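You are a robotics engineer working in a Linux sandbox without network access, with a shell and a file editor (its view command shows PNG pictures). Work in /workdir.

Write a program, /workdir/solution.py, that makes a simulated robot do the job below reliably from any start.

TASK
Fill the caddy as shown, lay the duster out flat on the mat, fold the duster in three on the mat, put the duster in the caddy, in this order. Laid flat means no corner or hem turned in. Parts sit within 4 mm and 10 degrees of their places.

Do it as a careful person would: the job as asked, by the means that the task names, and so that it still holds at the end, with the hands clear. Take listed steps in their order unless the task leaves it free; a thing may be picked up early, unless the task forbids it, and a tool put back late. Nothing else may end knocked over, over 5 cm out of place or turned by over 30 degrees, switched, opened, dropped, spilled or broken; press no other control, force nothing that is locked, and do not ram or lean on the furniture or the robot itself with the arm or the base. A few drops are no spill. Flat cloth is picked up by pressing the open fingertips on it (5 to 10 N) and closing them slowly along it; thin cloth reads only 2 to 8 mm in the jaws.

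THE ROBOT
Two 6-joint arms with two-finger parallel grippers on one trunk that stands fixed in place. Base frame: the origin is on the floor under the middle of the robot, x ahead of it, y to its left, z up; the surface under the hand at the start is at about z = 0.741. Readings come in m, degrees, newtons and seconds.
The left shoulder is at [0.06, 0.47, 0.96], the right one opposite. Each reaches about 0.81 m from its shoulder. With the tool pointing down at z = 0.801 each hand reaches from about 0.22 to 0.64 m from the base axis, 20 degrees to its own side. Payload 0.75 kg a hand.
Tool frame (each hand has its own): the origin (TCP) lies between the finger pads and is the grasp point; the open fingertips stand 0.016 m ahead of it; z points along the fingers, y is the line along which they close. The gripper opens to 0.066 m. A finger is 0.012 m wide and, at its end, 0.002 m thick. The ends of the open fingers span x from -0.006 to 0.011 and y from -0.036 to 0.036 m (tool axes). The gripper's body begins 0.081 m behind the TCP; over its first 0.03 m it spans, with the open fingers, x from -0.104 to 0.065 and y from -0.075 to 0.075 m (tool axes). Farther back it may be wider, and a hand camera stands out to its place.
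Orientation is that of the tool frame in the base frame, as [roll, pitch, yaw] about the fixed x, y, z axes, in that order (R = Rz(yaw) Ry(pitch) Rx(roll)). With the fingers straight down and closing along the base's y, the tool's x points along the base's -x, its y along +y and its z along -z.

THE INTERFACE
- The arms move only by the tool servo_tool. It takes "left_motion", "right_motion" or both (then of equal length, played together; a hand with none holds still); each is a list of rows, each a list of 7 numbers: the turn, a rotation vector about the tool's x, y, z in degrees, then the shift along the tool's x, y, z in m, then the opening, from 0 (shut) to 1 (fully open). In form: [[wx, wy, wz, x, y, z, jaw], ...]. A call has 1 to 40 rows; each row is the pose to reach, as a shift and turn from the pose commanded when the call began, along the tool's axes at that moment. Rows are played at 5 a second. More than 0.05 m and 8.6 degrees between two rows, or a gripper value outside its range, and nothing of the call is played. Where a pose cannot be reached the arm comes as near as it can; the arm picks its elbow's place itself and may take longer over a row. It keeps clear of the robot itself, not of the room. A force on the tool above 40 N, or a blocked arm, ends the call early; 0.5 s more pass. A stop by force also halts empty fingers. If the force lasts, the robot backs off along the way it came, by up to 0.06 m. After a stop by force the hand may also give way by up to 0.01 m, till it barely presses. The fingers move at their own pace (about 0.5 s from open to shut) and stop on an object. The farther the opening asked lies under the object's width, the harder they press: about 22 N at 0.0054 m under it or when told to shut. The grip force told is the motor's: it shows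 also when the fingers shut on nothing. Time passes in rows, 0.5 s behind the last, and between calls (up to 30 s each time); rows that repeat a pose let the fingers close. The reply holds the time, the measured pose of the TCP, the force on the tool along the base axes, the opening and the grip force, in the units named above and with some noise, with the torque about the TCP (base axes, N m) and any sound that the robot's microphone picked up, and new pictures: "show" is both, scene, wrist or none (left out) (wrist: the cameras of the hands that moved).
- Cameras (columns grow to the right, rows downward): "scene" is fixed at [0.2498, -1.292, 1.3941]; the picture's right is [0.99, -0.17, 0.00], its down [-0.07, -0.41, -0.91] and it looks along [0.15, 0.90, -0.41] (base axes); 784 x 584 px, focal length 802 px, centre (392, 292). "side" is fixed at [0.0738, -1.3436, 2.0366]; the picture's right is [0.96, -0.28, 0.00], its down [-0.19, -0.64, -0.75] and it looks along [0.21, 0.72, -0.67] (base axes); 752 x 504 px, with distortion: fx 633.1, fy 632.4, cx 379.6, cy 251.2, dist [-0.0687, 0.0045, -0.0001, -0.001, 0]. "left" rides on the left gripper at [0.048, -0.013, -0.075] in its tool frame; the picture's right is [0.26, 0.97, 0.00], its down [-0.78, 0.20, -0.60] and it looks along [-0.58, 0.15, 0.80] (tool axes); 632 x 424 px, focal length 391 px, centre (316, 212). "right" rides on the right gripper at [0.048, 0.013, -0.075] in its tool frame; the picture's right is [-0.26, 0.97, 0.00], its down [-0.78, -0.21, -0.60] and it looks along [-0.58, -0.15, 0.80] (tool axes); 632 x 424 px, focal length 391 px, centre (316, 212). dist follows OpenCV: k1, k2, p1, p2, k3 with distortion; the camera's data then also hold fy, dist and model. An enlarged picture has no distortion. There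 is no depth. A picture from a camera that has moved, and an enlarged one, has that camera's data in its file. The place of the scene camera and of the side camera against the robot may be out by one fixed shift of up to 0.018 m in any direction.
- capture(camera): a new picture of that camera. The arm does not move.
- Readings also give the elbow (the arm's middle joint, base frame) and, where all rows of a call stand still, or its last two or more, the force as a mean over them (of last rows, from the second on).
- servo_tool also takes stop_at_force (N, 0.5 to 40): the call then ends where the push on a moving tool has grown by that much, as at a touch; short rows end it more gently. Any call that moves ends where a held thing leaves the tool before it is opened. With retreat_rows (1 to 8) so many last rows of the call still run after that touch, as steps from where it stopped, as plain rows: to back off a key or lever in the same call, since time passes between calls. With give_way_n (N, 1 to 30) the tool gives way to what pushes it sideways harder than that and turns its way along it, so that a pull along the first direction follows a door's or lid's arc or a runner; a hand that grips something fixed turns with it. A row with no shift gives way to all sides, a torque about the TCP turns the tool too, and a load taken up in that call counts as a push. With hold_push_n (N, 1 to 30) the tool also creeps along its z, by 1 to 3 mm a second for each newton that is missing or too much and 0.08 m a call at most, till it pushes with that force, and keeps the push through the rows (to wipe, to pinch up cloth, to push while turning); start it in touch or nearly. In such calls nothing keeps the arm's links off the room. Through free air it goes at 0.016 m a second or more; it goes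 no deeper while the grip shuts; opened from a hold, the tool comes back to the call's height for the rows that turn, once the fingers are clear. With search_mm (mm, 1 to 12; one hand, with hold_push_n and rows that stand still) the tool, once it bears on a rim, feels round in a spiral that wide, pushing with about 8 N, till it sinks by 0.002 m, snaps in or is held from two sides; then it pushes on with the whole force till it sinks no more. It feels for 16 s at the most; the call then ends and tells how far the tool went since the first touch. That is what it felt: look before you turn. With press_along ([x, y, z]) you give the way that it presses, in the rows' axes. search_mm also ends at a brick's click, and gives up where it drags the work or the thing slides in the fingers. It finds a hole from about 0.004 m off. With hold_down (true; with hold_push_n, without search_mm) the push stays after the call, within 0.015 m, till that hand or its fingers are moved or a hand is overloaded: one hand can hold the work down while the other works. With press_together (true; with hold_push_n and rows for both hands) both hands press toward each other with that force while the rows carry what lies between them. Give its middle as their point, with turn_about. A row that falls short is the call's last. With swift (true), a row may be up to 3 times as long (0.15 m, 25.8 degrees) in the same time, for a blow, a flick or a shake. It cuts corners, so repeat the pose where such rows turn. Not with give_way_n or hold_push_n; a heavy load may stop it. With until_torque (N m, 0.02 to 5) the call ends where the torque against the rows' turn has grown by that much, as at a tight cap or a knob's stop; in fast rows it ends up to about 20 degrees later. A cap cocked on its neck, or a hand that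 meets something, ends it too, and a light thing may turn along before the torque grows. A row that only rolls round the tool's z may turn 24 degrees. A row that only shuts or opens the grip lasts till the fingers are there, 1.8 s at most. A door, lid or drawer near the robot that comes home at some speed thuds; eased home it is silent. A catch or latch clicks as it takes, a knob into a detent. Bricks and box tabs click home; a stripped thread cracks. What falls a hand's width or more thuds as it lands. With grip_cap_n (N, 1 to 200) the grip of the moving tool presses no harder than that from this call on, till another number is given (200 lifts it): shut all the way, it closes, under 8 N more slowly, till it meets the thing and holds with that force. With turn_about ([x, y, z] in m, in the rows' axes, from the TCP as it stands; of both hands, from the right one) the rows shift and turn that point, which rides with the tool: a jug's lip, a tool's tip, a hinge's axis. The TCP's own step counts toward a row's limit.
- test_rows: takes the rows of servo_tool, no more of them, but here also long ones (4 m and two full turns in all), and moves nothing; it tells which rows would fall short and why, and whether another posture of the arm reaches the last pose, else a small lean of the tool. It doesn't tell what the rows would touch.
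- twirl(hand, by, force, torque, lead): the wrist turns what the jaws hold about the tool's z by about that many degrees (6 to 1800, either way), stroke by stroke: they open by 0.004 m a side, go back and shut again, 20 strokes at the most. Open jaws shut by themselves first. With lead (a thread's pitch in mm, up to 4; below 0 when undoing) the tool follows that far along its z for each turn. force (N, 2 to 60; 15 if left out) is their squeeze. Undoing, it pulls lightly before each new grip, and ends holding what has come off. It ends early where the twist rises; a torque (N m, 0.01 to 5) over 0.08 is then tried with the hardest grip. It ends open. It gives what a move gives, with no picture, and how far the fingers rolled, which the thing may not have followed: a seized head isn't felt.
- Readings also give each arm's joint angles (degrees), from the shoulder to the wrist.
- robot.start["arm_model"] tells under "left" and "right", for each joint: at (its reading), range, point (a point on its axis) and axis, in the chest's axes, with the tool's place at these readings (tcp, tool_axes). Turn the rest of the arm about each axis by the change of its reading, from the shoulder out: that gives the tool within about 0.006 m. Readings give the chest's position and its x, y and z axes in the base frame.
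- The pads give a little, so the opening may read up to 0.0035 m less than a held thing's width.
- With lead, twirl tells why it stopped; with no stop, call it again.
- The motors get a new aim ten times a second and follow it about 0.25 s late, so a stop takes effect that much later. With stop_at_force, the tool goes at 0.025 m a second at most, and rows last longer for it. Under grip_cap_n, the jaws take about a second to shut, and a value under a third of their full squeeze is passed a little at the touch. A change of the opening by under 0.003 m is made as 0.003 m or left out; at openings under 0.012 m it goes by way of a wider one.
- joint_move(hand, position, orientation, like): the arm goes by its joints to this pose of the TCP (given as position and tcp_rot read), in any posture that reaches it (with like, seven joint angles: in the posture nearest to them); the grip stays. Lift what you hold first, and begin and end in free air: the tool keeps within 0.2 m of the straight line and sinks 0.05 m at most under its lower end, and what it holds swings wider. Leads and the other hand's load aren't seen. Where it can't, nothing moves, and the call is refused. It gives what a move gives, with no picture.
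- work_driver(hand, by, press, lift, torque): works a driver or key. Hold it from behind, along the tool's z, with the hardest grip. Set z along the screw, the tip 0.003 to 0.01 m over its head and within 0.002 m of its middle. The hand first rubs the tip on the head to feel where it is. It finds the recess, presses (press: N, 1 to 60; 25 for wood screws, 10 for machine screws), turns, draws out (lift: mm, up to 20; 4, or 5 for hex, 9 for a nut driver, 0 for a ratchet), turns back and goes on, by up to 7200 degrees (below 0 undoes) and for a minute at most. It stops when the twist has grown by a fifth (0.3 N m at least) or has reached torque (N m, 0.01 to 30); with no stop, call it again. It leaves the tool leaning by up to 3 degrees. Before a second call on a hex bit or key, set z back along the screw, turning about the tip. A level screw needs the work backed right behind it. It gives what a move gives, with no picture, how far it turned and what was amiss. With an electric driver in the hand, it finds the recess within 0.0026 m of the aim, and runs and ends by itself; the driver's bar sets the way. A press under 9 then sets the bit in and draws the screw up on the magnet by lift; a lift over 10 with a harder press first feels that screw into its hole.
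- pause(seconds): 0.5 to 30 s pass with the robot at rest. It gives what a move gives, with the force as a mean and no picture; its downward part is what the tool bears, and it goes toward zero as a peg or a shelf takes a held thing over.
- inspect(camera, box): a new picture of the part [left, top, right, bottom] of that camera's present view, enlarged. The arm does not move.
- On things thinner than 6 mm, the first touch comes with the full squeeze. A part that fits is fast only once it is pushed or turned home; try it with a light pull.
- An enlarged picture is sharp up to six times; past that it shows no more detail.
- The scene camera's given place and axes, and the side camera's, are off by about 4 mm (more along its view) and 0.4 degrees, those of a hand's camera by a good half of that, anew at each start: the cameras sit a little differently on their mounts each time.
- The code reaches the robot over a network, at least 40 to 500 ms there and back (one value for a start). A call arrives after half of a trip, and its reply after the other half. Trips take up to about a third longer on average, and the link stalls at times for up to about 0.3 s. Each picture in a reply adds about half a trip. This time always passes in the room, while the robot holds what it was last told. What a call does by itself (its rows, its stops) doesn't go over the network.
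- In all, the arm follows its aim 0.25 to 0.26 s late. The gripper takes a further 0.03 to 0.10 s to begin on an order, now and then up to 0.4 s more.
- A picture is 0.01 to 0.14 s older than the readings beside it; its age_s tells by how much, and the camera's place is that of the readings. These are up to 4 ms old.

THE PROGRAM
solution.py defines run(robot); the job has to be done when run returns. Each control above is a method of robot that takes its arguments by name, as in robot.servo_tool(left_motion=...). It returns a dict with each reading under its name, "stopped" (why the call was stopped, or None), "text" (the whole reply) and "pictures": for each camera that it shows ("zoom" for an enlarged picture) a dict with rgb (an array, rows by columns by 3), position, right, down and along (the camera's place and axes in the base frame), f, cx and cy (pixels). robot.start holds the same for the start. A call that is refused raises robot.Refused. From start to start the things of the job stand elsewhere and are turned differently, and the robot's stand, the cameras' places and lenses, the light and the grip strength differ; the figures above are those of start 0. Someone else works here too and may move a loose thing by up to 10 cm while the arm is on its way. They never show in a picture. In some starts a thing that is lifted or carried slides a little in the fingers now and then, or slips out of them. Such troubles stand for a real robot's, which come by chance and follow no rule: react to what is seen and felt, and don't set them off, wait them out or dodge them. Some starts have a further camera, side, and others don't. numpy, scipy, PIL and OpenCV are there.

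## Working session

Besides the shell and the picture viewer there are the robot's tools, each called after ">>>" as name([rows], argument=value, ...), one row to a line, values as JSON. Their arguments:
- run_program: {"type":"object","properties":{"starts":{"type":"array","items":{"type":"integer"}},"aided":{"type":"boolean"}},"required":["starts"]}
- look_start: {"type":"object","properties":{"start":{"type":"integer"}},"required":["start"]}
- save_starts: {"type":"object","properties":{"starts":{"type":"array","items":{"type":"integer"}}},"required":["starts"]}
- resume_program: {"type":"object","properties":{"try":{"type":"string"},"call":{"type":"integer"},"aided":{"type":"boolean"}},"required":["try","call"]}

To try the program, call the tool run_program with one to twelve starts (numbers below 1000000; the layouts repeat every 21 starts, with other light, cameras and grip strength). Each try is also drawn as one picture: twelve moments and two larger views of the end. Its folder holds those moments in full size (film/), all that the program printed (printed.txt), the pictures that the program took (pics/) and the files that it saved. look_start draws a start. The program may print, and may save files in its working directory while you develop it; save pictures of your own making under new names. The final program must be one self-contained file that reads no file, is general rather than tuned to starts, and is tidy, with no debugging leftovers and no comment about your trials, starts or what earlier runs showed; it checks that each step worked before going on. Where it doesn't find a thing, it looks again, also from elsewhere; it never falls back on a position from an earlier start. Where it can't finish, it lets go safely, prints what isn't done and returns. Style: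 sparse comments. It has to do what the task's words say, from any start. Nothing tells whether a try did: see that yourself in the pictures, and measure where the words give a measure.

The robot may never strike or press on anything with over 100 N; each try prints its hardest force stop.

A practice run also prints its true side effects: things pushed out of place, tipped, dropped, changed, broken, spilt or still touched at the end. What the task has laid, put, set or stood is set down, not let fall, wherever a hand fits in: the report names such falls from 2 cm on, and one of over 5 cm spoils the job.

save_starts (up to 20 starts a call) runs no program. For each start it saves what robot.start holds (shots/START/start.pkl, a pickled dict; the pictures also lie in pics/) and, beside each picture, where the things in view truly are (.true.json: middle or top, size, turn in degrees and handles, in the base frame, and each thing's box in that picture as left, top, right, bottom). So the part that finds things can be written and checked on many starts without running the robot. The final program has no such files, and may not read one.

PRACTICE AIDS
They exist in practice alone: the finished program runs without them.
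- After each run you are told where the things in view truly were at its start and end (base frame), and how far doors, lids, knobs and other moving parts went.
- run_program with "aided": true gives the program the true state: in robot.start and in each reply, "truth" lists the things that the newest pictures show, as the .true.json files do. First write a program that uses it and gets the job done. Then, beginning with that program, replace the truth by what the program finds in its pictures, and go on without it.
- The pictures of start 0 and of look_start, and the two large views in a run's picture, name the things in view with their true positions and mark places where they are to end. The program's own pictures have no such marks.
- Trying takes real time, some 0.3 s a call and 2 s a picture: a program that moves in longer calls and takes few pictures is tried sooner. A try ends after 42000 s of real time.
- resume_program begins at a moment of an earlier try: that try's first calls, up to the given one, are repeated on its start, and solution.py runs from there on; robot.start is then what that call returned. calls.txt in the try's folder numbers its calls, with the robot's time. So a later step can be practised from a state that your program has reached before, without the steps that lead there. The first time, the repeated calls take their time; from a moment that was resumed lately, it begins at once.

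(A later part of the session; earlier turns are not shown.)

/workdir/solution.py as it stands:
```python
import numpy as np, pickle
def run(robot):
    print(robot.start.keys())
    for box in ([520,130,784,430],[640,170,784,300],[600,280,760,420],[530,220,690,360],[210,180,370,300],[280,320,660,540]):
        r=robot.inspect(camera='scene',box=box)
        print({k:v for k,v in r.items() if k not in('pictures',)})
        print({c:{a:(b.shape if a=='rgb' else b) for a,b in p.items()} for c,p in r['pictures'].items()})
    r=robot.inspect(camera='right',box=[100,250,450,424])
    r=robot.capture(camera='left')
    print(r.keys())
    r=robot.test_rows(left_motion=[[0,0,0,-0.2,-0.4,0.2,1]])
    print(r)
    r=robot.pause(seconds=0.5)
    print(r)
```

View /workdir/runs/003_start1/pics/001_zoom.png

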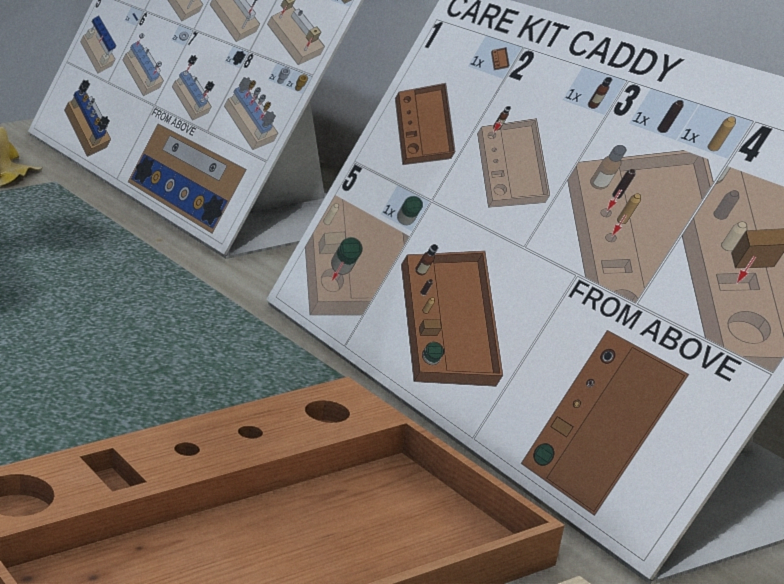

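View /workdir/runs/003_start1/pics/002_zoom.png

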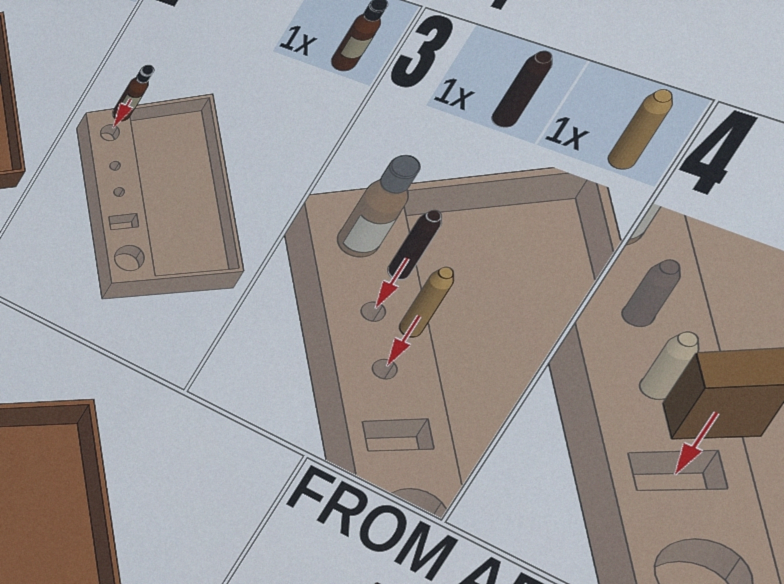

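View /workdir/runs/003_start1/pics/003_zoom.png

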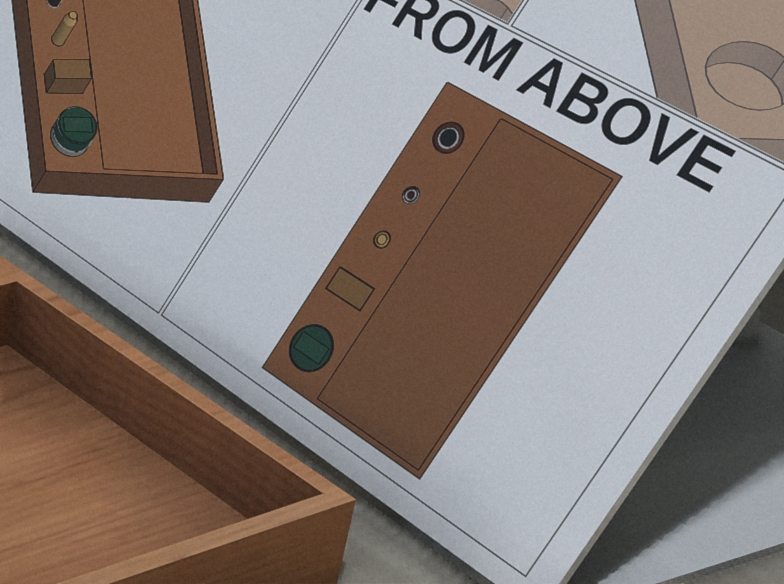

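View /workdir/runs/003_start1/pics/005_zoom.png

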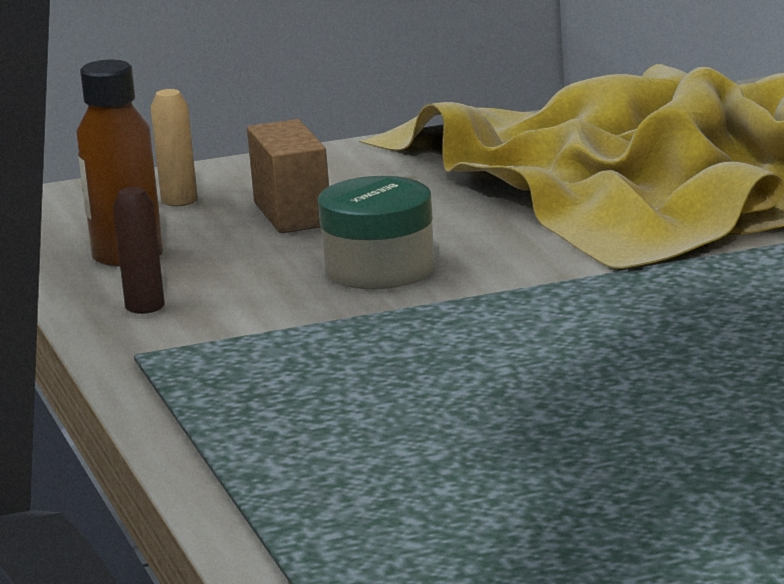

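View /workdir/runs/003_start1/film.png

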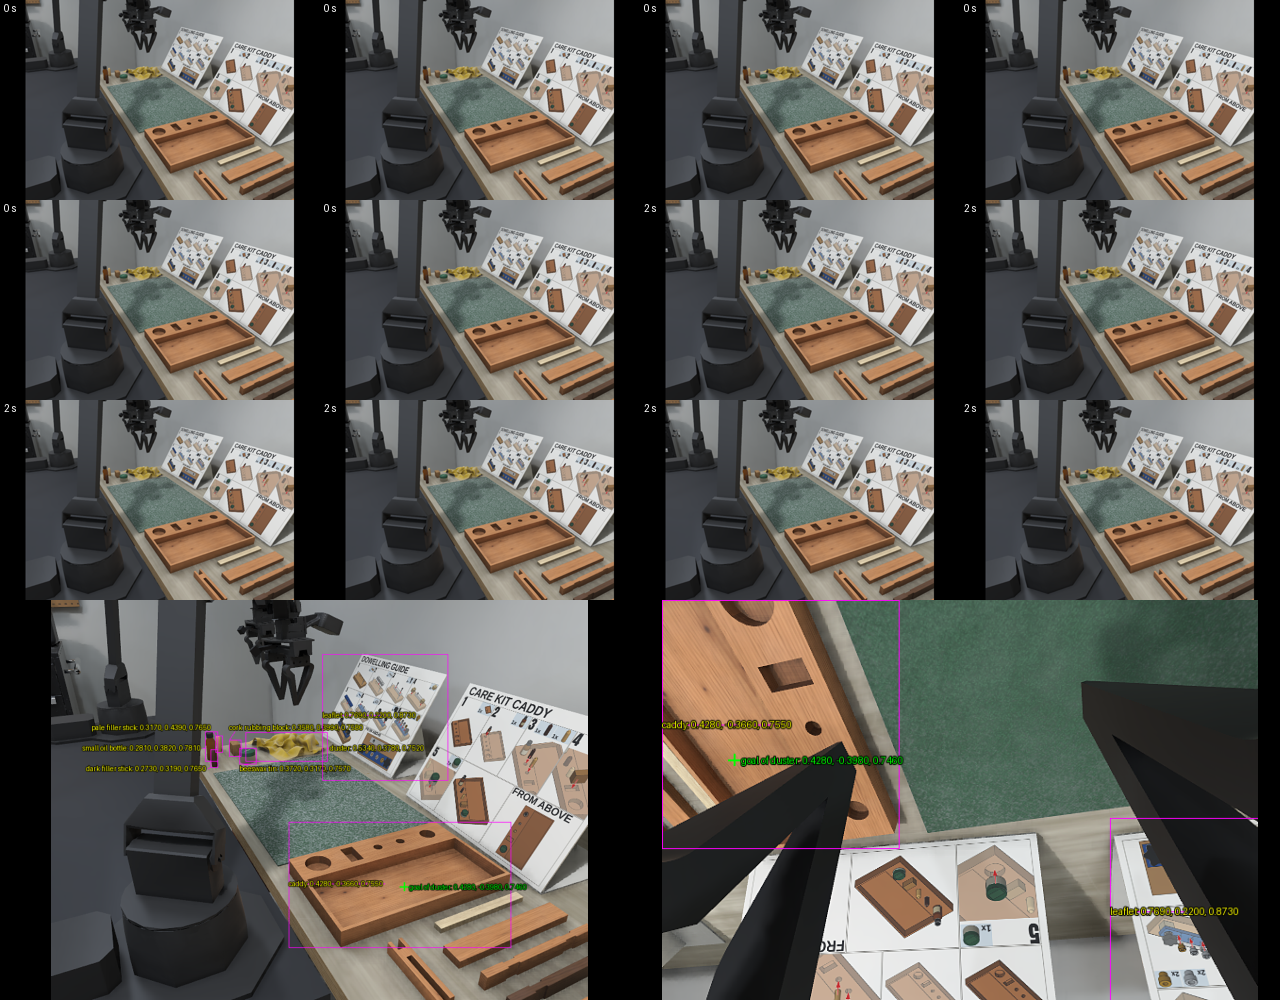

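```bash
cd /workdir; python3 -c "
import cv2,numpy as np
for cam in ('left','right'):
    ims=[]
    for i in range(20):
        im=cv2.imread(f'shots/{i}/pics/000_{cam}.png'); print(im.shape[:2],end=' '); im=cv2.resize(im,(474,318),interpolation=cv2.INTER_AREA)
        cv2.putText(im,str(i),(10,30),0,1,(0,0,255),2); ims.append(im)
    cv2.imwrite(f'v/{cam}.jpg',np.vstack([np.hstack(ims[k:k+4]) for k in range(0,20,4)]))
"; grep == /tmp/all.txt | cut -c1-90 | tail -18; for i in 0 1 2 3 4 5 6 7; do cat shots/$i/pics/000_left.json; echo; done; cat shots/5/pics/000_side.json; python3 -c "import cv2,scipy,numpy;print(cv2.__version__,scipy.__version__,numpy.__version__)"; python3 -c "import matplotlib"; python3 -c "import mujoco"
```

```text
(424, 632) (424, 632) (424, 632) (424, 632) (424, 632) (424, 632) (424, 632) (424, 632) (424, 632) (424, 632) (424, 632) (424, 632) (424, 632) (424, 632) (424, 632) (424, 632) (424, 632) (424, 632) (424, 632) (424, 632) (424, 632) (424, 632) (424, 632) (424, 632) (424, 632) (424, 632) (424, 632) (424, 632) (424, 632) (424, 632) (424, 632) (424, 632) (424, 632) (424, 632) (424, 632) (424, 632) (424, 632) (424, 632) (424, 632) (424, 632) == 22 ['scene', 'right', 'left', 'side'] [-0.1565  1.1417  1.4586] 802.3 [0.3235, 0.2661, 
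== 23 ['scene', 'right', 'left', 'side'] [ 0.0826 -0.9294  1.1106] 765.4 [0.3623, 0.2087, 
== 24 ['scene', 'right', 'left', 'side'] [0.0962 1.2388 1.1839] 802.3 [0.4689, 0.357, 0.99
== 25 ['scene', 'right', 'left', 'side'] [ 0.1556 -0.8136  1.3184] 740.3 [0.4481, 0.3403, 
== 26 ['scene', 'right', 'left', 'side'] [ 0.1423 -0.9087  1.1412] 764.0 [0.355, 0.2217, 1
== 27 ['scene', 'right', 'left', 'side'] [-0.0286 -1.1975  1.3891] 802.3 [0.3491, 0.2305, 
== 28 ['scene', 'right', 'left', 'side'] [ 0.2774 -1.0035  1.1593] 646.8 [0.3165, 0.1598, 
== 29 ['scene', 'right', 'left', 'side'] [ 0.0687 -0.9878  1.2709] 626.5 [0.268, 0.1115, 1
== 30 ['scene', 'right', 'left', 'side'] [0.0079 0.8459 1.1885] 782.5 [0.3535, 0.2246, 1.0
== 31 ['scene', 'right', 'left', 'side'] [0.3564 0.9242 1.3018] 707.4 [0.3801, 0.1753, 0.9
== 32 ['scene', 'right', 'left', 'side'] [ 0.0307 -0.9057  1.2148] 653.9 [0.3562, 0.2198, 
== 33 ['scene', 'right', 'left', 'side'] [ 0.0815 -0.9284  1.2722] 721.9 [0.3296, 0.1303, 
== 34 ['scene', 'right', 'left', 'side'] [0.1915 0.8642 1.0816] 802.3 [0.3911, 0.1468, 0.9
== 35 ['scene', 'right', 'left', 'side'] [-0.0262  0.8941  1.2039] 780.7 [0.4478, 0.3714, 
== 36 ['scene', 'right', 'left', 'side'] [ 0.3011 -0.9852  1.2592] 703.7 [0.3804, 0.2467, 
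== 37 ['scene', 'right', 'left', 'side'] [0.236  0.9209 1.3109] 689.4 [0.3555, 0.2209, 1.0
== 38 ['scene', 'right', 'left', 'side'] [ 0.1793 -0.971   1.0747] 712.9 [0.3102, 0.1719, 
== 39 ['scene', 'right', 'left', 'side'] [ 0.2773 -1.0113  1.0736] 737.4 [0.381, 0.1734, 0
{"position": [0.2809, 0.1199, 1.1236], "right": [-0.2556, 0.9667, 0.0119], "down": [0.7799, 0.1989, 0.5934], "along": [0.5713, 0.161, -0.8048], "f": 391.3, "cx": 316.0, "cy": 212.0, "age_s": 0.086}
{"position": [0.3848, 0.3057, 1.1018], "right": [-0.2573, 0.9663, 0.0065], "down": [0.7816, 0.2041, 0.5895], "along": [0.5683, 0.1568, -0.8077], "f": 391.3, "cx": 316.0, "cy": 212.0, "age_s": 0.125}
{"position": [0.3648, 0.3099, 1.1436], "right": [-0.2553, 0.9668, 0.0067], "down": [0.7822, 0.2025, 0.5892], "along": [0.5684, 0.1557, -0.8079], "f": 391.3, "cx": 316.0, "cy": 212.0, "age_s": 0.029}
{"position": [0.3047, 0.2133, 1.1197], "right": [-0.2549, 0.9669, 0.01], "down": [0.7819, 0.2, 0.5903], "along": [0.5689, 0.1582, -0.807], "f": 391.3, "cx": 316.0, "cy": 212.0, "age_s": 0.083}
{"position": [0.2978, 0.3702, 1.1516], "right": [-0.2558, 0.9667, 0.0071], "down": [0.7808, 0.2023, 0.5911], "along": [0.57, 0.1568, -0.8066], "f": 391.3, "cx": 316.0, "cy": 212.0, "age_s": 0.122}
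{"position": [0.3185, 0.3027, 1.1016], "right": [-0.2554, 0.9668, 0.0081], "down": [0.7781, 0.2006, 0.5951], "along": [0.5738, 0.1583, -0.8036], "f": 391.3, "cx": 316.0, "cy": 212.0, "age_s": 0.13}
{"position": [0.3567, 0.3326, 1.1583], "right": [-0.2555, 0.9668, 0.0055], "down": [0.7826, 0.2035, 0.5884], "along": [0.5677, 0.1546, -0.8086], "f": 391.3, "cx": 316.0, "cy": 212.0, "age_s": 0.093}
{"position": [0.2663, 0.1528, 1.1223], "right": [-0.2548, 0.9669, 0.0107], "down": [0.78, 0.1989, 0.5932], "along": [0.5714, 0.1595, -0.805], "f": 391.3, "cx": 316.0, "cy": 212.0, "age_s": 0.034}
{"position": [-0.357, -0.6971, 1.752], "right": [0.6899, -0.7239, 0.0], "down": [-0.4619, -0.4402, -0.7699], "along": [0.5574, 0.5312, -0.6381], "f": 633.1, "cx": 379.6, "cy": 251.2, "fy": 632.4, "dist": [-0.0687, 0.0045, -0.0001, -0.001, 0], "model": "radial", "age_s": 0.107}4.12.0 1.16.1 2.3.5Traceback (most recent call last):
  File "<string>", line 1, in <module>
    import matplotlib
ModuleNotFoundError: No module named 'matplotlib'
```

View /workdir/v/left.jpg

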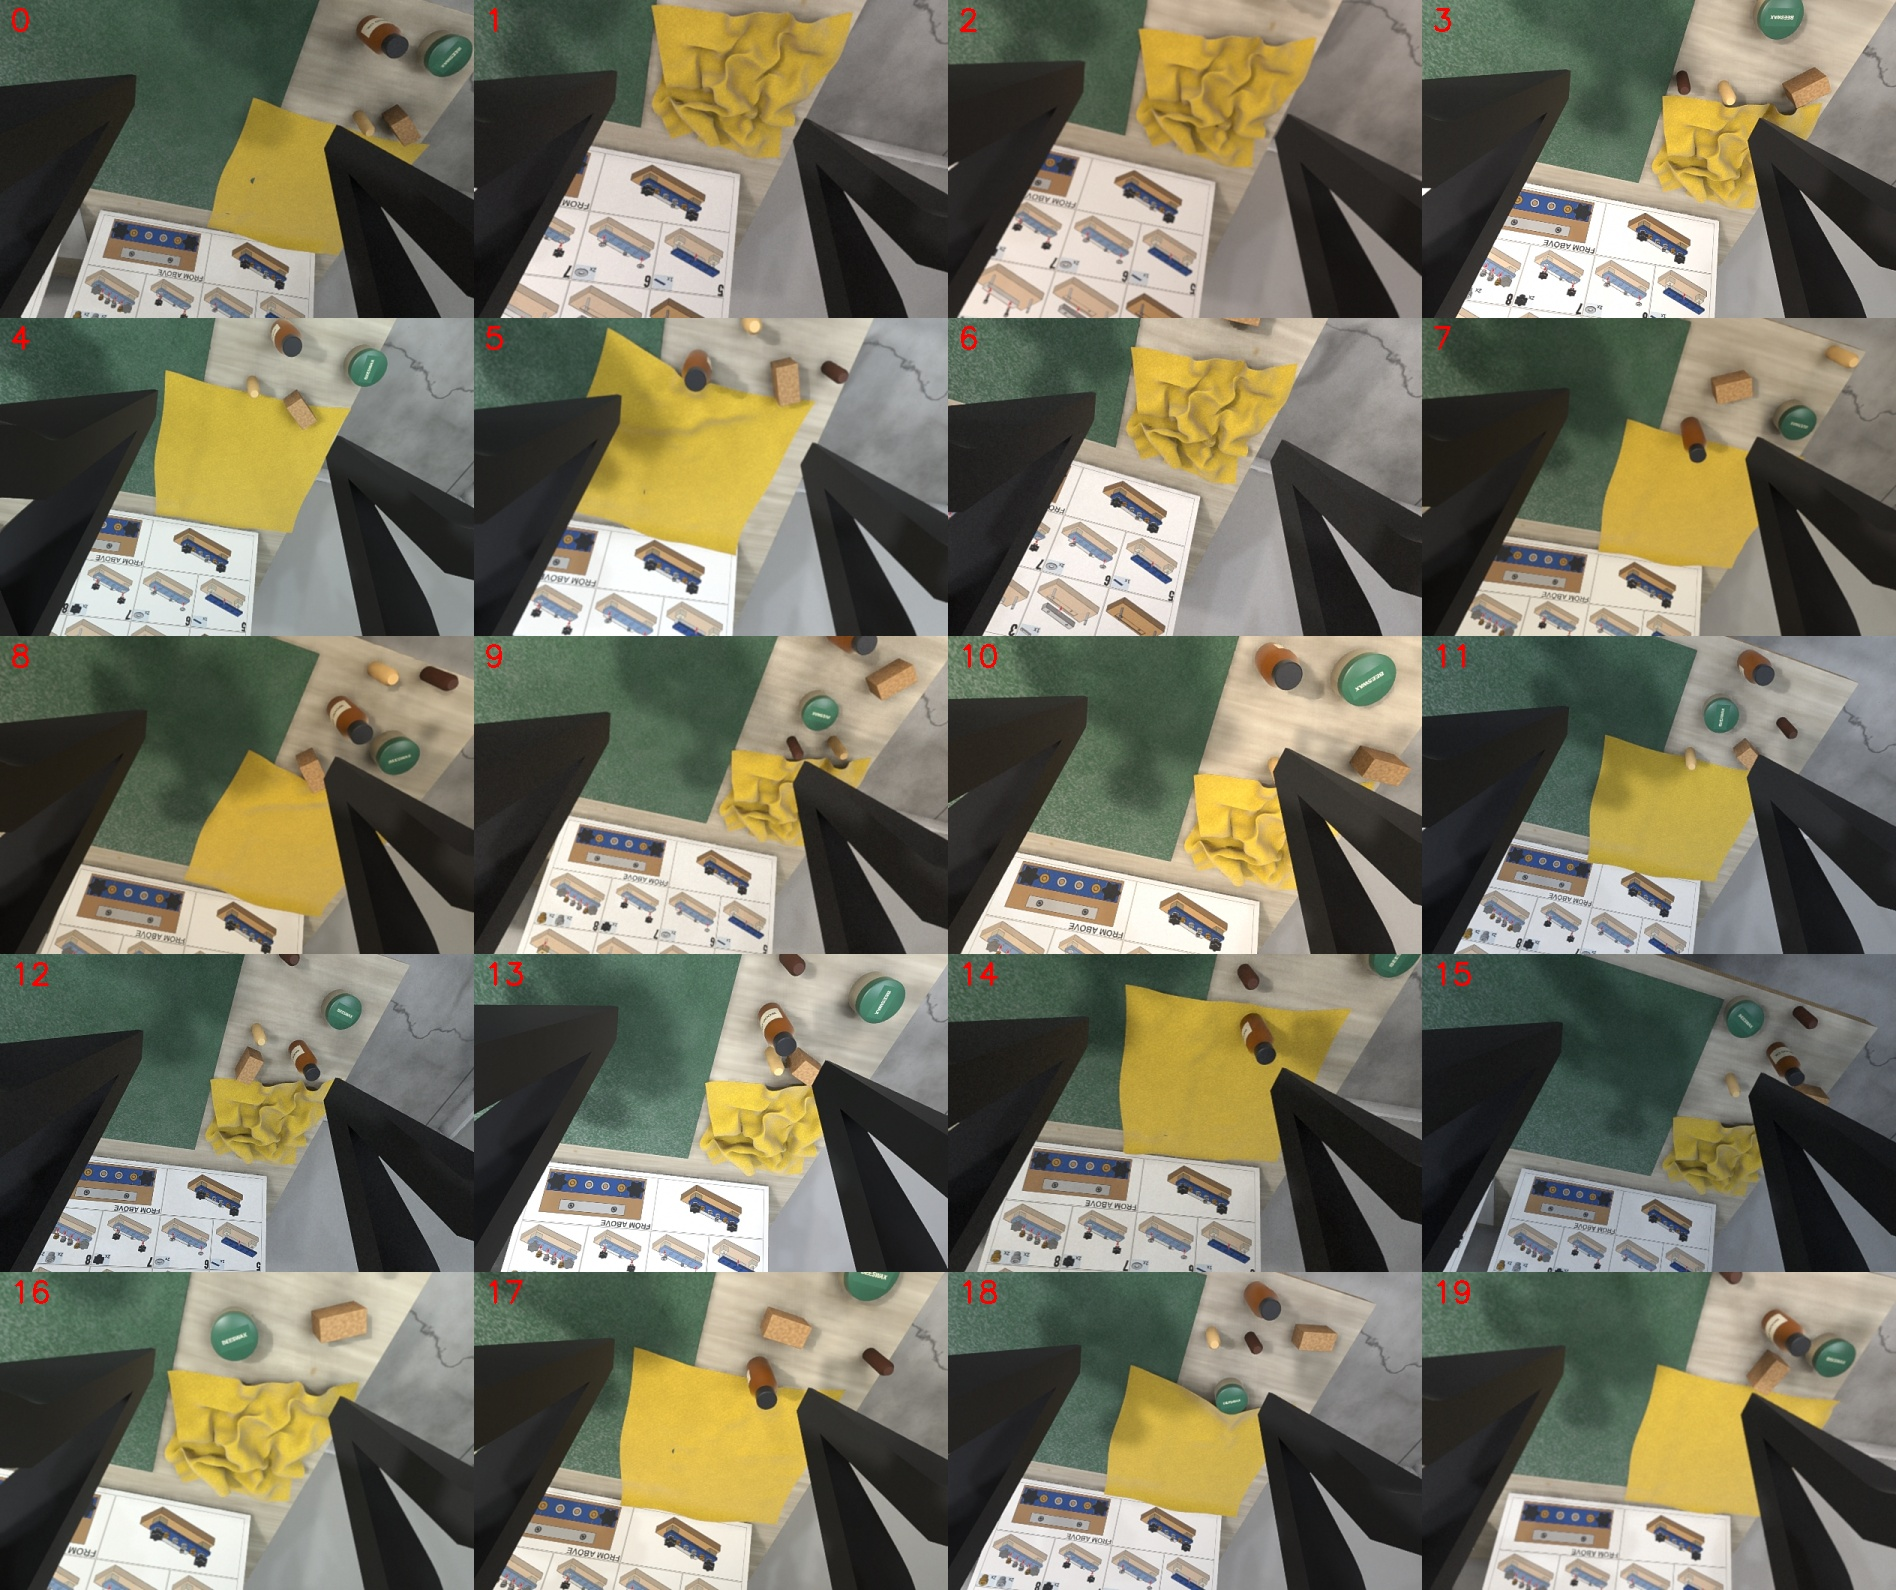

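```bash
cd /workdir; python3 -c "import mujoco; print(mujoco.__version__)"; mkdir -p src exp; cat > exp/base0.py <<'EOF'
import numpy as np, cv2, pickle, time
from scipy.spatial.transform import Rotation as Rot
np.set_printoptions(precision=4, suppress=True, linewidth=160)
SH={'left':np.array([0.06,0.47,0.96]),'right':np.array([0.06,-0.47,0.96])}
def toolR(az,tilt=0.,roll=0.):
    return Rot.from_euler('ZYZ',[az,-tilt,-roll],degrees=True).as_matrix()@np.diag([-1.,1,-1])
def azim(s,p):
    return np.degrees(np.arctan2(p[1]-SH[s][1],p[0]-SH[s][0]))
def rv(R): return Rot.from_matrix(R).as_rotvec(degrees=True)
def mat(v): return Rot.from_rotvec(v,degrees=True).as_matrix()
class Bot:
    def __init__(s,robot):
        s.r=robot; s.log=[]; s.last=robot.start; s.cmd={}; s.jaw={}
        for h in SH:
            s.cmd[h]=s.pose(h); s.jaw[h]=min(1,robot.start[h+'_finger_gap']/0.066)
        s.t0=time.time(); s.n=0
    def pose(s,h):
        return np.array(s.last[h+'_position']),Rot.from_euler('xyz',s.last[h+'_tcp_rot'],degrees=True).as_matrix()
    def rec(s,r,tag):
        s.n+=1
        if 'left_position' in r: s.last=r
        e={k:v for k,v in r.items() if k not in('pictures','text')}
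        e['pictures']={c:{a:b for a,b in p.items() if a!='rgb'} for c,p in r['pictures'].items()}
        e['cmd']=dict(s.cmd); e['tag']=tag; e['n']=s.n; e['wall']=time.time()-s.t0
        s.log.append(e); return r
    def cap(s,c,tag=''):
        return s.rec(s.r.capture(camera=c),tag)['pictures'][c]
    def zoom(s,c,box,tag=''):
        return s.rec(s.r.inspect(camera=c,box=[int(v) for v in box]),tag)['pictures']['zoom']
    def play(s,paths,tag='',**kw):
        n=max(len(v) for v in paths.values())
        for i in range(0,n,40):
            a={}; end={}
            for h,path in paths.items():
                p0,R0=s.cmd[h]; rows=[]
                for k in range(i,min(n,i+40)):
                    p,R,j=path[min(k,len(path)-1)]
                    rows.append([*map(float,rv(R0.T@R)),*map(float,R0.T@(p-p0)),float(j)])
                a[h+'_motion']=rows; end[h]=(p,R,j)
            k2=dict(kw)
            if i+40<n: k2.pop('show',None)
            r=s.r.servo_tool(**a,**k2)
            for h,(p,R,j) in end.items(): s.cmd[h]=(np.array(p),R); s.jaw[h]=j
            s.rec(r,tag)
            if r['stopped']:
                print('STOP',tag,r['stopped']); break
        return r
    def line(s,h,wps,v=0.2,w=35,hold=0,n=None):
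        p0,R0=s.cmd[h]; j0=s.jaw[h]; out=[]
        for wp in wps:
            p,R,j=(list(wp)+[None,None])[:3]
            p=p0 if p is None else np.array(p,float); R=R0 if R is None else R; j=j0 if j is None else j
            d=rv(R0.T@R)
            m=n or int(max(1,np.ceil(np.linalg.norm(p-p0)/v*5),np.ceil(np.linalg.norm(d)/w*5)))
            for k in range(1,m+1):
                t=k/m; out.append((p0+(p-p0)*t,R0@mat(d*t),j0+(j-j0)*t))
            p0,R0,j0=p,R,j
        return out+[out[-1]]*hold
    def go(s,h,p=None,R=None,j=None,v=0.2,w=35,hold=0,tag='',**kw):
        return s.play({h:s.line(h,[(p,R,j)],v,w,hold)},tag,**kw)
    def err(s,h):
        p,R=s.pose(h); return (p-s.cmd[h][0])*1000, rv(R@s.cmd[h][1].T)
    def say(s,h,t=''):
        e=s.err(h); L=s.last
        print(f"{s.n:3d} t={L['time']:.1f} w={time.time()-s.t0:.0f} {t} {h} p",np.array(L[h+'_position']),'err',e[0].round(1),e[1].round(1),'F',L[h+'_wrist_force'],L.get(h+'_mean force',''),'gap',L[h+'_finger_gap'],L[h+'_gripper_force'])
    def save(s):
        pickle.dump(s.log,open('log.pkl','wb'))
def truth(r,name,key=None):
    for t in r.get('truth',[]):
        if t['name']==name and (key is None or key in t): return t
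EOF
cat > exp/e1.py <<'EOF'
def run(robot):
    b=Bot(robot)
    try:
        m=np.array(truth(robot.start,'mat')['top'])
        rng=np.random.default_rng(1)
        b.go('right',[0.3,-0.45,1.05],toolR(0))
        for h,sg in(('left',1),('right',-1)):
            for k in range(16):
                z=rng.uniform(0.9,1.12)
                p=np.array([rng.uniform(0.27,0.42),m[1]+sg*rng.uniform(0.02,0.3),z])
                d=m[:2]+[0,sg*0.1]-p[:2]
                az=np.degrees(np.arctan2(d[1],d[0]))+rng.uniform(-25,25)
                R=toolR(az,rng.uniform(-25,10))@mat([rng.uniform(-10,10),0,0])
                if np.linalg.norm(p-0.2*R[:,2]-SH[h])>0.59: continue
                b.go(h,p,R,0.0 if k%4==3 else 1.0,hold=2,show='wrist',tag='view')
                b.say(h); print(b.last[h+'_joint angles'])
            b.go(h,[0.3,sg*0.45,1.05],toolR(0)); b.say(h)
        print(b.last['text'])
    finally:
        b.save()
EOF
cat exp/base0.py exp/e1.py > solution.py
```

```text
3.10.0
```

>>> run_program(starts=[1,10], aided=true)

```text
start 1: the program ran to its end; ended at 79 s after 31 calls; force stops 0; side effects: none; picture: runs/004_start1/film.png
truly, at the start (base frame, m): caddy middle [0.428, -0.366, 0.755], turned -91.0 degrees; beeswax tin middle [0.372, 0.317, 0.757], turned -152.0 degrees; cork rubbing block middle [0.358, 0.399, 0.758], turned 89.0 degrees; pale filler stick middle [0.317, 0.439, 0.765], turned 110.0 degrees; dark filler stick middle [0.273, 0.319, 0.765], turned -7.0 degrees; small oil bottle middle [0.281, 0.382, 0.781], turned -141.0 degrees; duster middle [0.534, 0.378, 0.752], its own corners [[0.413, 0.481, 0.741], [0.462, 0.261, 0.746], [0.633, 0.311, 0.742], [0.626, 0.48, 0.742]], 51% lying open; mat top [0.44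, 0.015, 0.743], turned -90.0 degrees; caddy top [0.428, -0.398, 0.746], turned -91.0 degrees; leaflet middle [0.769, 0.22, 0.873], turned -90.0 degrees
truly, at the end (base frame, m): caddy middle [0.428, -0.366, 0.755], turned -91.0 degrees; beeswax tin middle [0.372, 0.317, 0.757], turned -152.0 degrees; cork rubbing block middle [0.358, 0.399, 0.758], turned 89.0 degrees; pale filler stick middle [0.317, 0.439, 0.765], turned 110.0 degrees; dark filler stick middle [0.273, 0.319, 0.765], turned -7.0 degrees; small oil bottle middle [0.281, 0.382, 0.781], turned -141.0 degrees; duster middle [0.534, 0.378, 0.752], its own corners [[0.413, 0.481, 0.741], [0.462, 0.261, 0.746], [0.633, 0.311, 0.742], [0.626, 0.48, 0.742]], 51% lying open; mat top [0.44, 0.015, 0.743], turned -90.0 degrees; caddy top [0.428, -0.398, 0.746], turned -91.0 degrees; forked post middle [0.33, -0.561, 0.75], turned 0.0 degrees; model leg middle [0.31, -0.667, 0.768], turned -93.0 degrees; model slat middle [0.498, -0.5, 0.745], turned 0.0 degrees; crest rail middle [0.498, -0.556, 0.747], turned 0.0 degrees; cherry plank middle [0.498, -0.61, 0.752], turned 0.0 degrees; model leg middle [0.318, -0.733, 0.768], turned -88.0 degrees; dark plank middle [0.498, -0.653, 0.752], turned 0.0 degrees
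853  0.9312] err [ 2.5 -0.8  7.1] [ 0.4 -0.5  0.3] F [0.8, -0.1, 4.7] [0.81, 0.3, 4.3] gap 0.066 0.0
[52.7, 26.7, 0.0, 77.9, 11.6, 83.0, 59.4]
 23 t=56.3 w=151  right p [ 0.3877 -0.2247  1.1038] err [  1.5   1.8 -10. ] [-0.3  1.2 -0.3] F [0.9, 1.0, -4.2] [0.29, 1.15, -5.63] gap 0.066 0.2
[41.0, 9.6, 0.0, 69.7, -8.6, 99.3, -42.7]
 24 t=60.7 w=162  right p [ 0.3463 -0.0273  1.0558] err [ 1.2 -0.7  4.1] [ 0.2 -0.3  0.2] F [4.8, 4.5, 5.5] [3.5, 3.12, 5.43] gap 0.0 15.5
[50.3, 32.6, 0.0, 45.2, 18.3, 96.3, 86.3]
 25 t=63.3 w=168  right p [ 0.3871 -0.0873  1.0108] err [-0.7  0.3 -0.5] [-0.1  0.3 -0.1] F [7.1, 8.4, 4.9] [7.05, 7.9, 4.49] gap 0.066 0.0
[45.7, 32.9, 0.0, 51.7, 9.6, 97.9, 31.0]
 26 t=64.9 w=172  right p [ 0.3302 -0.0677  0.9484] err [1.3 2.2 7.1] [ 1.1 -0.5  0.2] F [0.1, -0.7, 1.7] [0.13, -0.15, 2.07] gap 0.066 0.1
[55.4, 38.1, 0.0, 55.2, 1.7, 100.4, 45.0]
 27 t=66.7 w=176  right p [ 0.3742 -0.1466  1.0256] err [  0.2   4.4 -12. ] [-0.9  1.1 -0.2] F [-0.3, 1.0, -5.4] [0.0, 0.47, -5.98] gap 0.0 16.9
[48.4, 29.8, 0.0, 54.9, -6.2, 109.5, 10.7]
 28 t=68.9 w=181  right p [ 0.4183 -0.2153  0.9368] err [ 0.1  2.  -7.5] [-0.7  1.1 -0.3] F [11.5, 8.4, 1.3] [11.89, 8.46, 0.36] gap 0.066 0.1
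[35.3, 21.9, 0.0, 83.6, 0.3, 79.2, -38.2]
 29 t=73.2 w=190  right p [ 0.3464 -0.0118  0.9873] err [ 0.8 -2.1  3.4] [ 0.3 -0.1  0.2] F [-9.4, -17.4, -6.6] [-9.08, -17.41, -5.63] gap 0.066 0.1
[61.5, 37.5, 0.0, 48.2, -9.5, 91.2, 99.3]
 30 t=77.0 w=198  right p [ 0.312  -0.2411  1.1159] err [ 2.7  1.6 -3.9] [ 0.1  0.2 -0.2] F [7.2, 8.5, 5.0] [7.65, 7.71, 4.3] gap 0.0 16.2
[43.2, -5.2, 0.0, 85.4, -1.7, 96.1, -12.4]
 31 t=79.2 w=202  right p [ 0.3013 -0.4475  1.0479] err [ 1.3  2.5 -2.1] [0.9 0.7 0.5] F [8.8, 1.2, 5.6]  gap 0.0 17.0
time: 79.2
left_position: [0.3004, 0.4494, 1.0472]
left_tcp_rot: [-179.6, 0.2, 179.7]
left_wrist_force: [2.6, -0.9, -0.2]
left_moment: [0.03, 0.01, 0.01]
left_finger_gap: 0.0
left_gripper_force: 16.4
left_joint angles: [4.6, -22.3, 0.0, 114.9, 0.4, 87.3, 4.3]
left_elbow: [0.0011, 0.475, 1.26]
right_position: [0.3013, -0.4475, 1.0479]
right_tcp_rot: [179.1, -0.7, -179.5]
right_wrist_force: [8.8, 1.2, 5.6]
right_moment: [0.07, 0.36, 0.01]
right_finger_gap: 0.0
right_gripper_force: 17.0
right_joint angles: [4.5, -21.6, 0.0, 114.1, 1.0, 88.2, 3.9]
right_elbow: [0.005, -0.4739, 1.2609]
right joints allow a turn about the tool's z of: [170.0, -180.0]
chest position: [-0.0001, -0.0001, 0.9601]
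chest axes: [[1.0, 0.0, 0.0], [0.0, 1.0, 0.0], [0.0, 0.0, 1.0]]

start 10: the program ran to its end; ended at 70 s after 31 calls; force stops 0; side effects: none; picture: runs/004_start10/film.png
truly, at the start (base frame, m): caddy middle [0.491, -0.415, 0.755], turned -93.0 degrees; beeswax tin middle [0.357, 0.339, 0.757], turned -39.0 degrees; cork rubbing block middle [0.437, 0.409, 0.758], turned -91.0 degrees; pale filler stick middle [0.471, 0.301, 0.765], turned 141.0 degrees; dark filler stick middle [0.31, 0.409, 0.765], turned 54.0 degrees; small oil bottle middle [0.364, 0.251, 0.781], turned -138.0 degrees; duster middle [0.584, 0.328, 0.752], its own corners [[0.463, 0.431, 0.741], [0.512, 0.211, 0.746], [0.683, 0.261, 0.742], [0.676, 0.43, 0.742]], 51% lying open; mat top [0.49, -0.035, 0.743], turned -90.0 degrees; caddy top [0.489, -0.447, 0.746], turned -93.0 degrees
truly, at the end (base frame, m): caddy middle [0.491, -0.415, 0.755], turned -93.0 degrees; beeswax tin middle [0.357, 0.339, 0.757], turned -39.0 degrees; cork rubbing block middle [0.437, 0.409, 0.758], turned -91.0 degrees; pale filler stick middle [0.471, 0.301, 0.765], turned 141.0 degrees; dark filler stick middle [0.31, 0.409, 0.765], turned 54.0 degrees; small oil bottle middle [0.364, 0.251, 0.781], turned -138.0 degrees; duster middle [0.584, 0.328, 0.752], its own corners [[0.463, 0.431, 0.741], [0.512, 0.211, 0.746], [0.683, 0.261, 0.742], [0.676, 0.43, 0.742]], 51% lying open; mat top [0.49, -0.035, 0.743], turned -90.0 degrees; caddy top [0.489, -0.447, 0.746], turned -93.0 degrees; forked post middle [0.38, -0.611, 0.75], turned 0.0 degrees; model leg middle [0.36, -0.717, 0.768], turned -93.0 degrees; model slat middle [0.548, -0.55, 0.745], turned 0.0 degrees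; crest rail middle [0.548, -0.606, 0.747], turned 0.0 degrees; cherry plank middle [0.548, -0.66, 0.752], turned 0.0 degrees; model leg middle [0.368, -0.783, 0.768], turned -88.0 degrees
  2.7 -10.8] [-0.6  1.5  0.1] F [0.2, -0.1, -6.2] [-0.66, 0.36, -7.4] gap 0.0661 0.1
[35.6, 5.2, 0.0, 75.8, -9.0, 99.6, -33.2]
 23 t=52.1 w=136  right p [ 0.346  -0.0802  1.0564] err [ 0.9 -3.6  4.7] [ 0.2 -0.5  0. ] F [-5.0, -6.7, -0.9] [-5.38, -6.77, -1.1] gap 0.0 26.0
[46.1, 24.3, 0.0, 58.6, 18.9, 95.6, 71.7]
 24 t=54.3 w=142  right p [ 0.3875 -0.1355  1.0065] err [-0.3  2.1 -4.8] [-0.2  0.7  0. ] F [7.8, 8.3, 3.8] [10.54, 10.1, 5.0] gap 0.0658 0.0
[41.5, 24.5, 0.0, 66.5, 9.6, 92.4, 27.2]
 25 t=56.0 w=146  right p [ 0.3305 -0.1199  0.9458] err [1.6 0.  4.5] [ 0.9 -0.6 -0.2] F [-2.8, -4.3, 0.6] [1.22, 1.69, 3.47] gap 0.0658 0.1
[52.2, 28.4, 0.0, 72.3, 0.2, 93.1, 39.6]
 26 t=57.8 w=152  right p [ 0.3729 -0.198   1.0252] err [ -1.1   3.  -12.4] [-0.8  1.5 -0.2] F [-2.1, -1.4, -7.7] [-1.94, -0.83, -7.57] gap 0.0 25.9
[42.7, 21.9, 0.0, 67.9, -3.6, 105.5, 21.3]
 27 t=60.0 w=159  right p [ 0.4186 -0.2666  0.9391] err [ 0.4  0.7 -5.2] [-0.2  0.9  0.1] F [12.4, 8.0, 1.5] [13.05, 7.94, 1.3] gap 0.0658 0.1
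[28.9, 16.4, 0.0, 91.7, 1.4, 76.2, -26.0]
 28 t=63.4 w=166  right p [ 0.3446 -0.0616  0.9859] err [-1.  -1.9  2. ] [ 0.2 -0.   0.1] F [-9.1, -16.4, -5.1] [-8.75, -15.19, -5.52] gap 0.0658 0.0
[58.6, 24.9, 0.0, 69.8, -8.7, 80.3, 87.1]
 29 t=66.0 w=174  right p [ 0.335  -0.1149  1.0662] err [-1.4 -1.3  1.6] [ 0.2 -0.4 -0. ] F [-18.0, -16.6, -11.3] [-17.29, -16.18, -9.99] gap 0.0658 0.0
[45.1, 33.3, 0.0, 43.1, 18.9, 120.6, 40.9]
 30 t=68.4 w=179  right p [ 0.3091 -0.2899  1.1174] err [-0.2  2.8 -2.4] [0.1 0.7 0.1] F [9.1, 7.5, 7.4] [8.51, 7.48, 7.71] gap 0.0 25.9
[36.8, -11.0, 0.0, 91.3, -1.5, 96.7, -9.9]
 31 t=70.4 w=183  right p [ 0.3001 -0.4491  1.0483] err [ 0.1  0.9 -1.7] [0.6 0.3 0.6] F [10.4, 1.9, 5.7]  gap 0.0 25.8
time: 70.4
left_position: [0.301, 0.4506, 1.0511]
left_tcp_rot: [-179.2, -0.2, -179.7]
left_wrist_force: [3.0, -0.2, -0.1]
left_moment: [0.03, -0.01, 0.03]
left_finger_gap: 0.0
left_gripper_force: 25.8
left_joint angles: [3.9, -22.0, 0.0, 113.9, 0.8, 88.3, 4.1]
left_elbow: [0.0027, 0.4739, 1.2599]
right_position: [0.3001, -0.4491, 1.0483]
right_tcp_rot: [179.4, -0.3, -179.4]
right_wrist_force: [10.4, 1.9, 5.7]
right_moment: [-0.07, 0.32, 0.05]
right_finger_gap: 0.0
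right_gripper_force: 25.8
right_joint angles: [4.4, -22.1, 0.0, 114.4, 0.7, 88.0, 3.7]
right_elbow: [0.002, -0.474, 1.2599]
right joints allow a turn about the tool's z of: [170.0, -170.0]
chest position: [0.0, 0.0, 0.96]
chest axes: [[1.0, 0.0, 0.0], [0.0, 1.0, 0.0], [0.0, 0.0, 1.0]]
```

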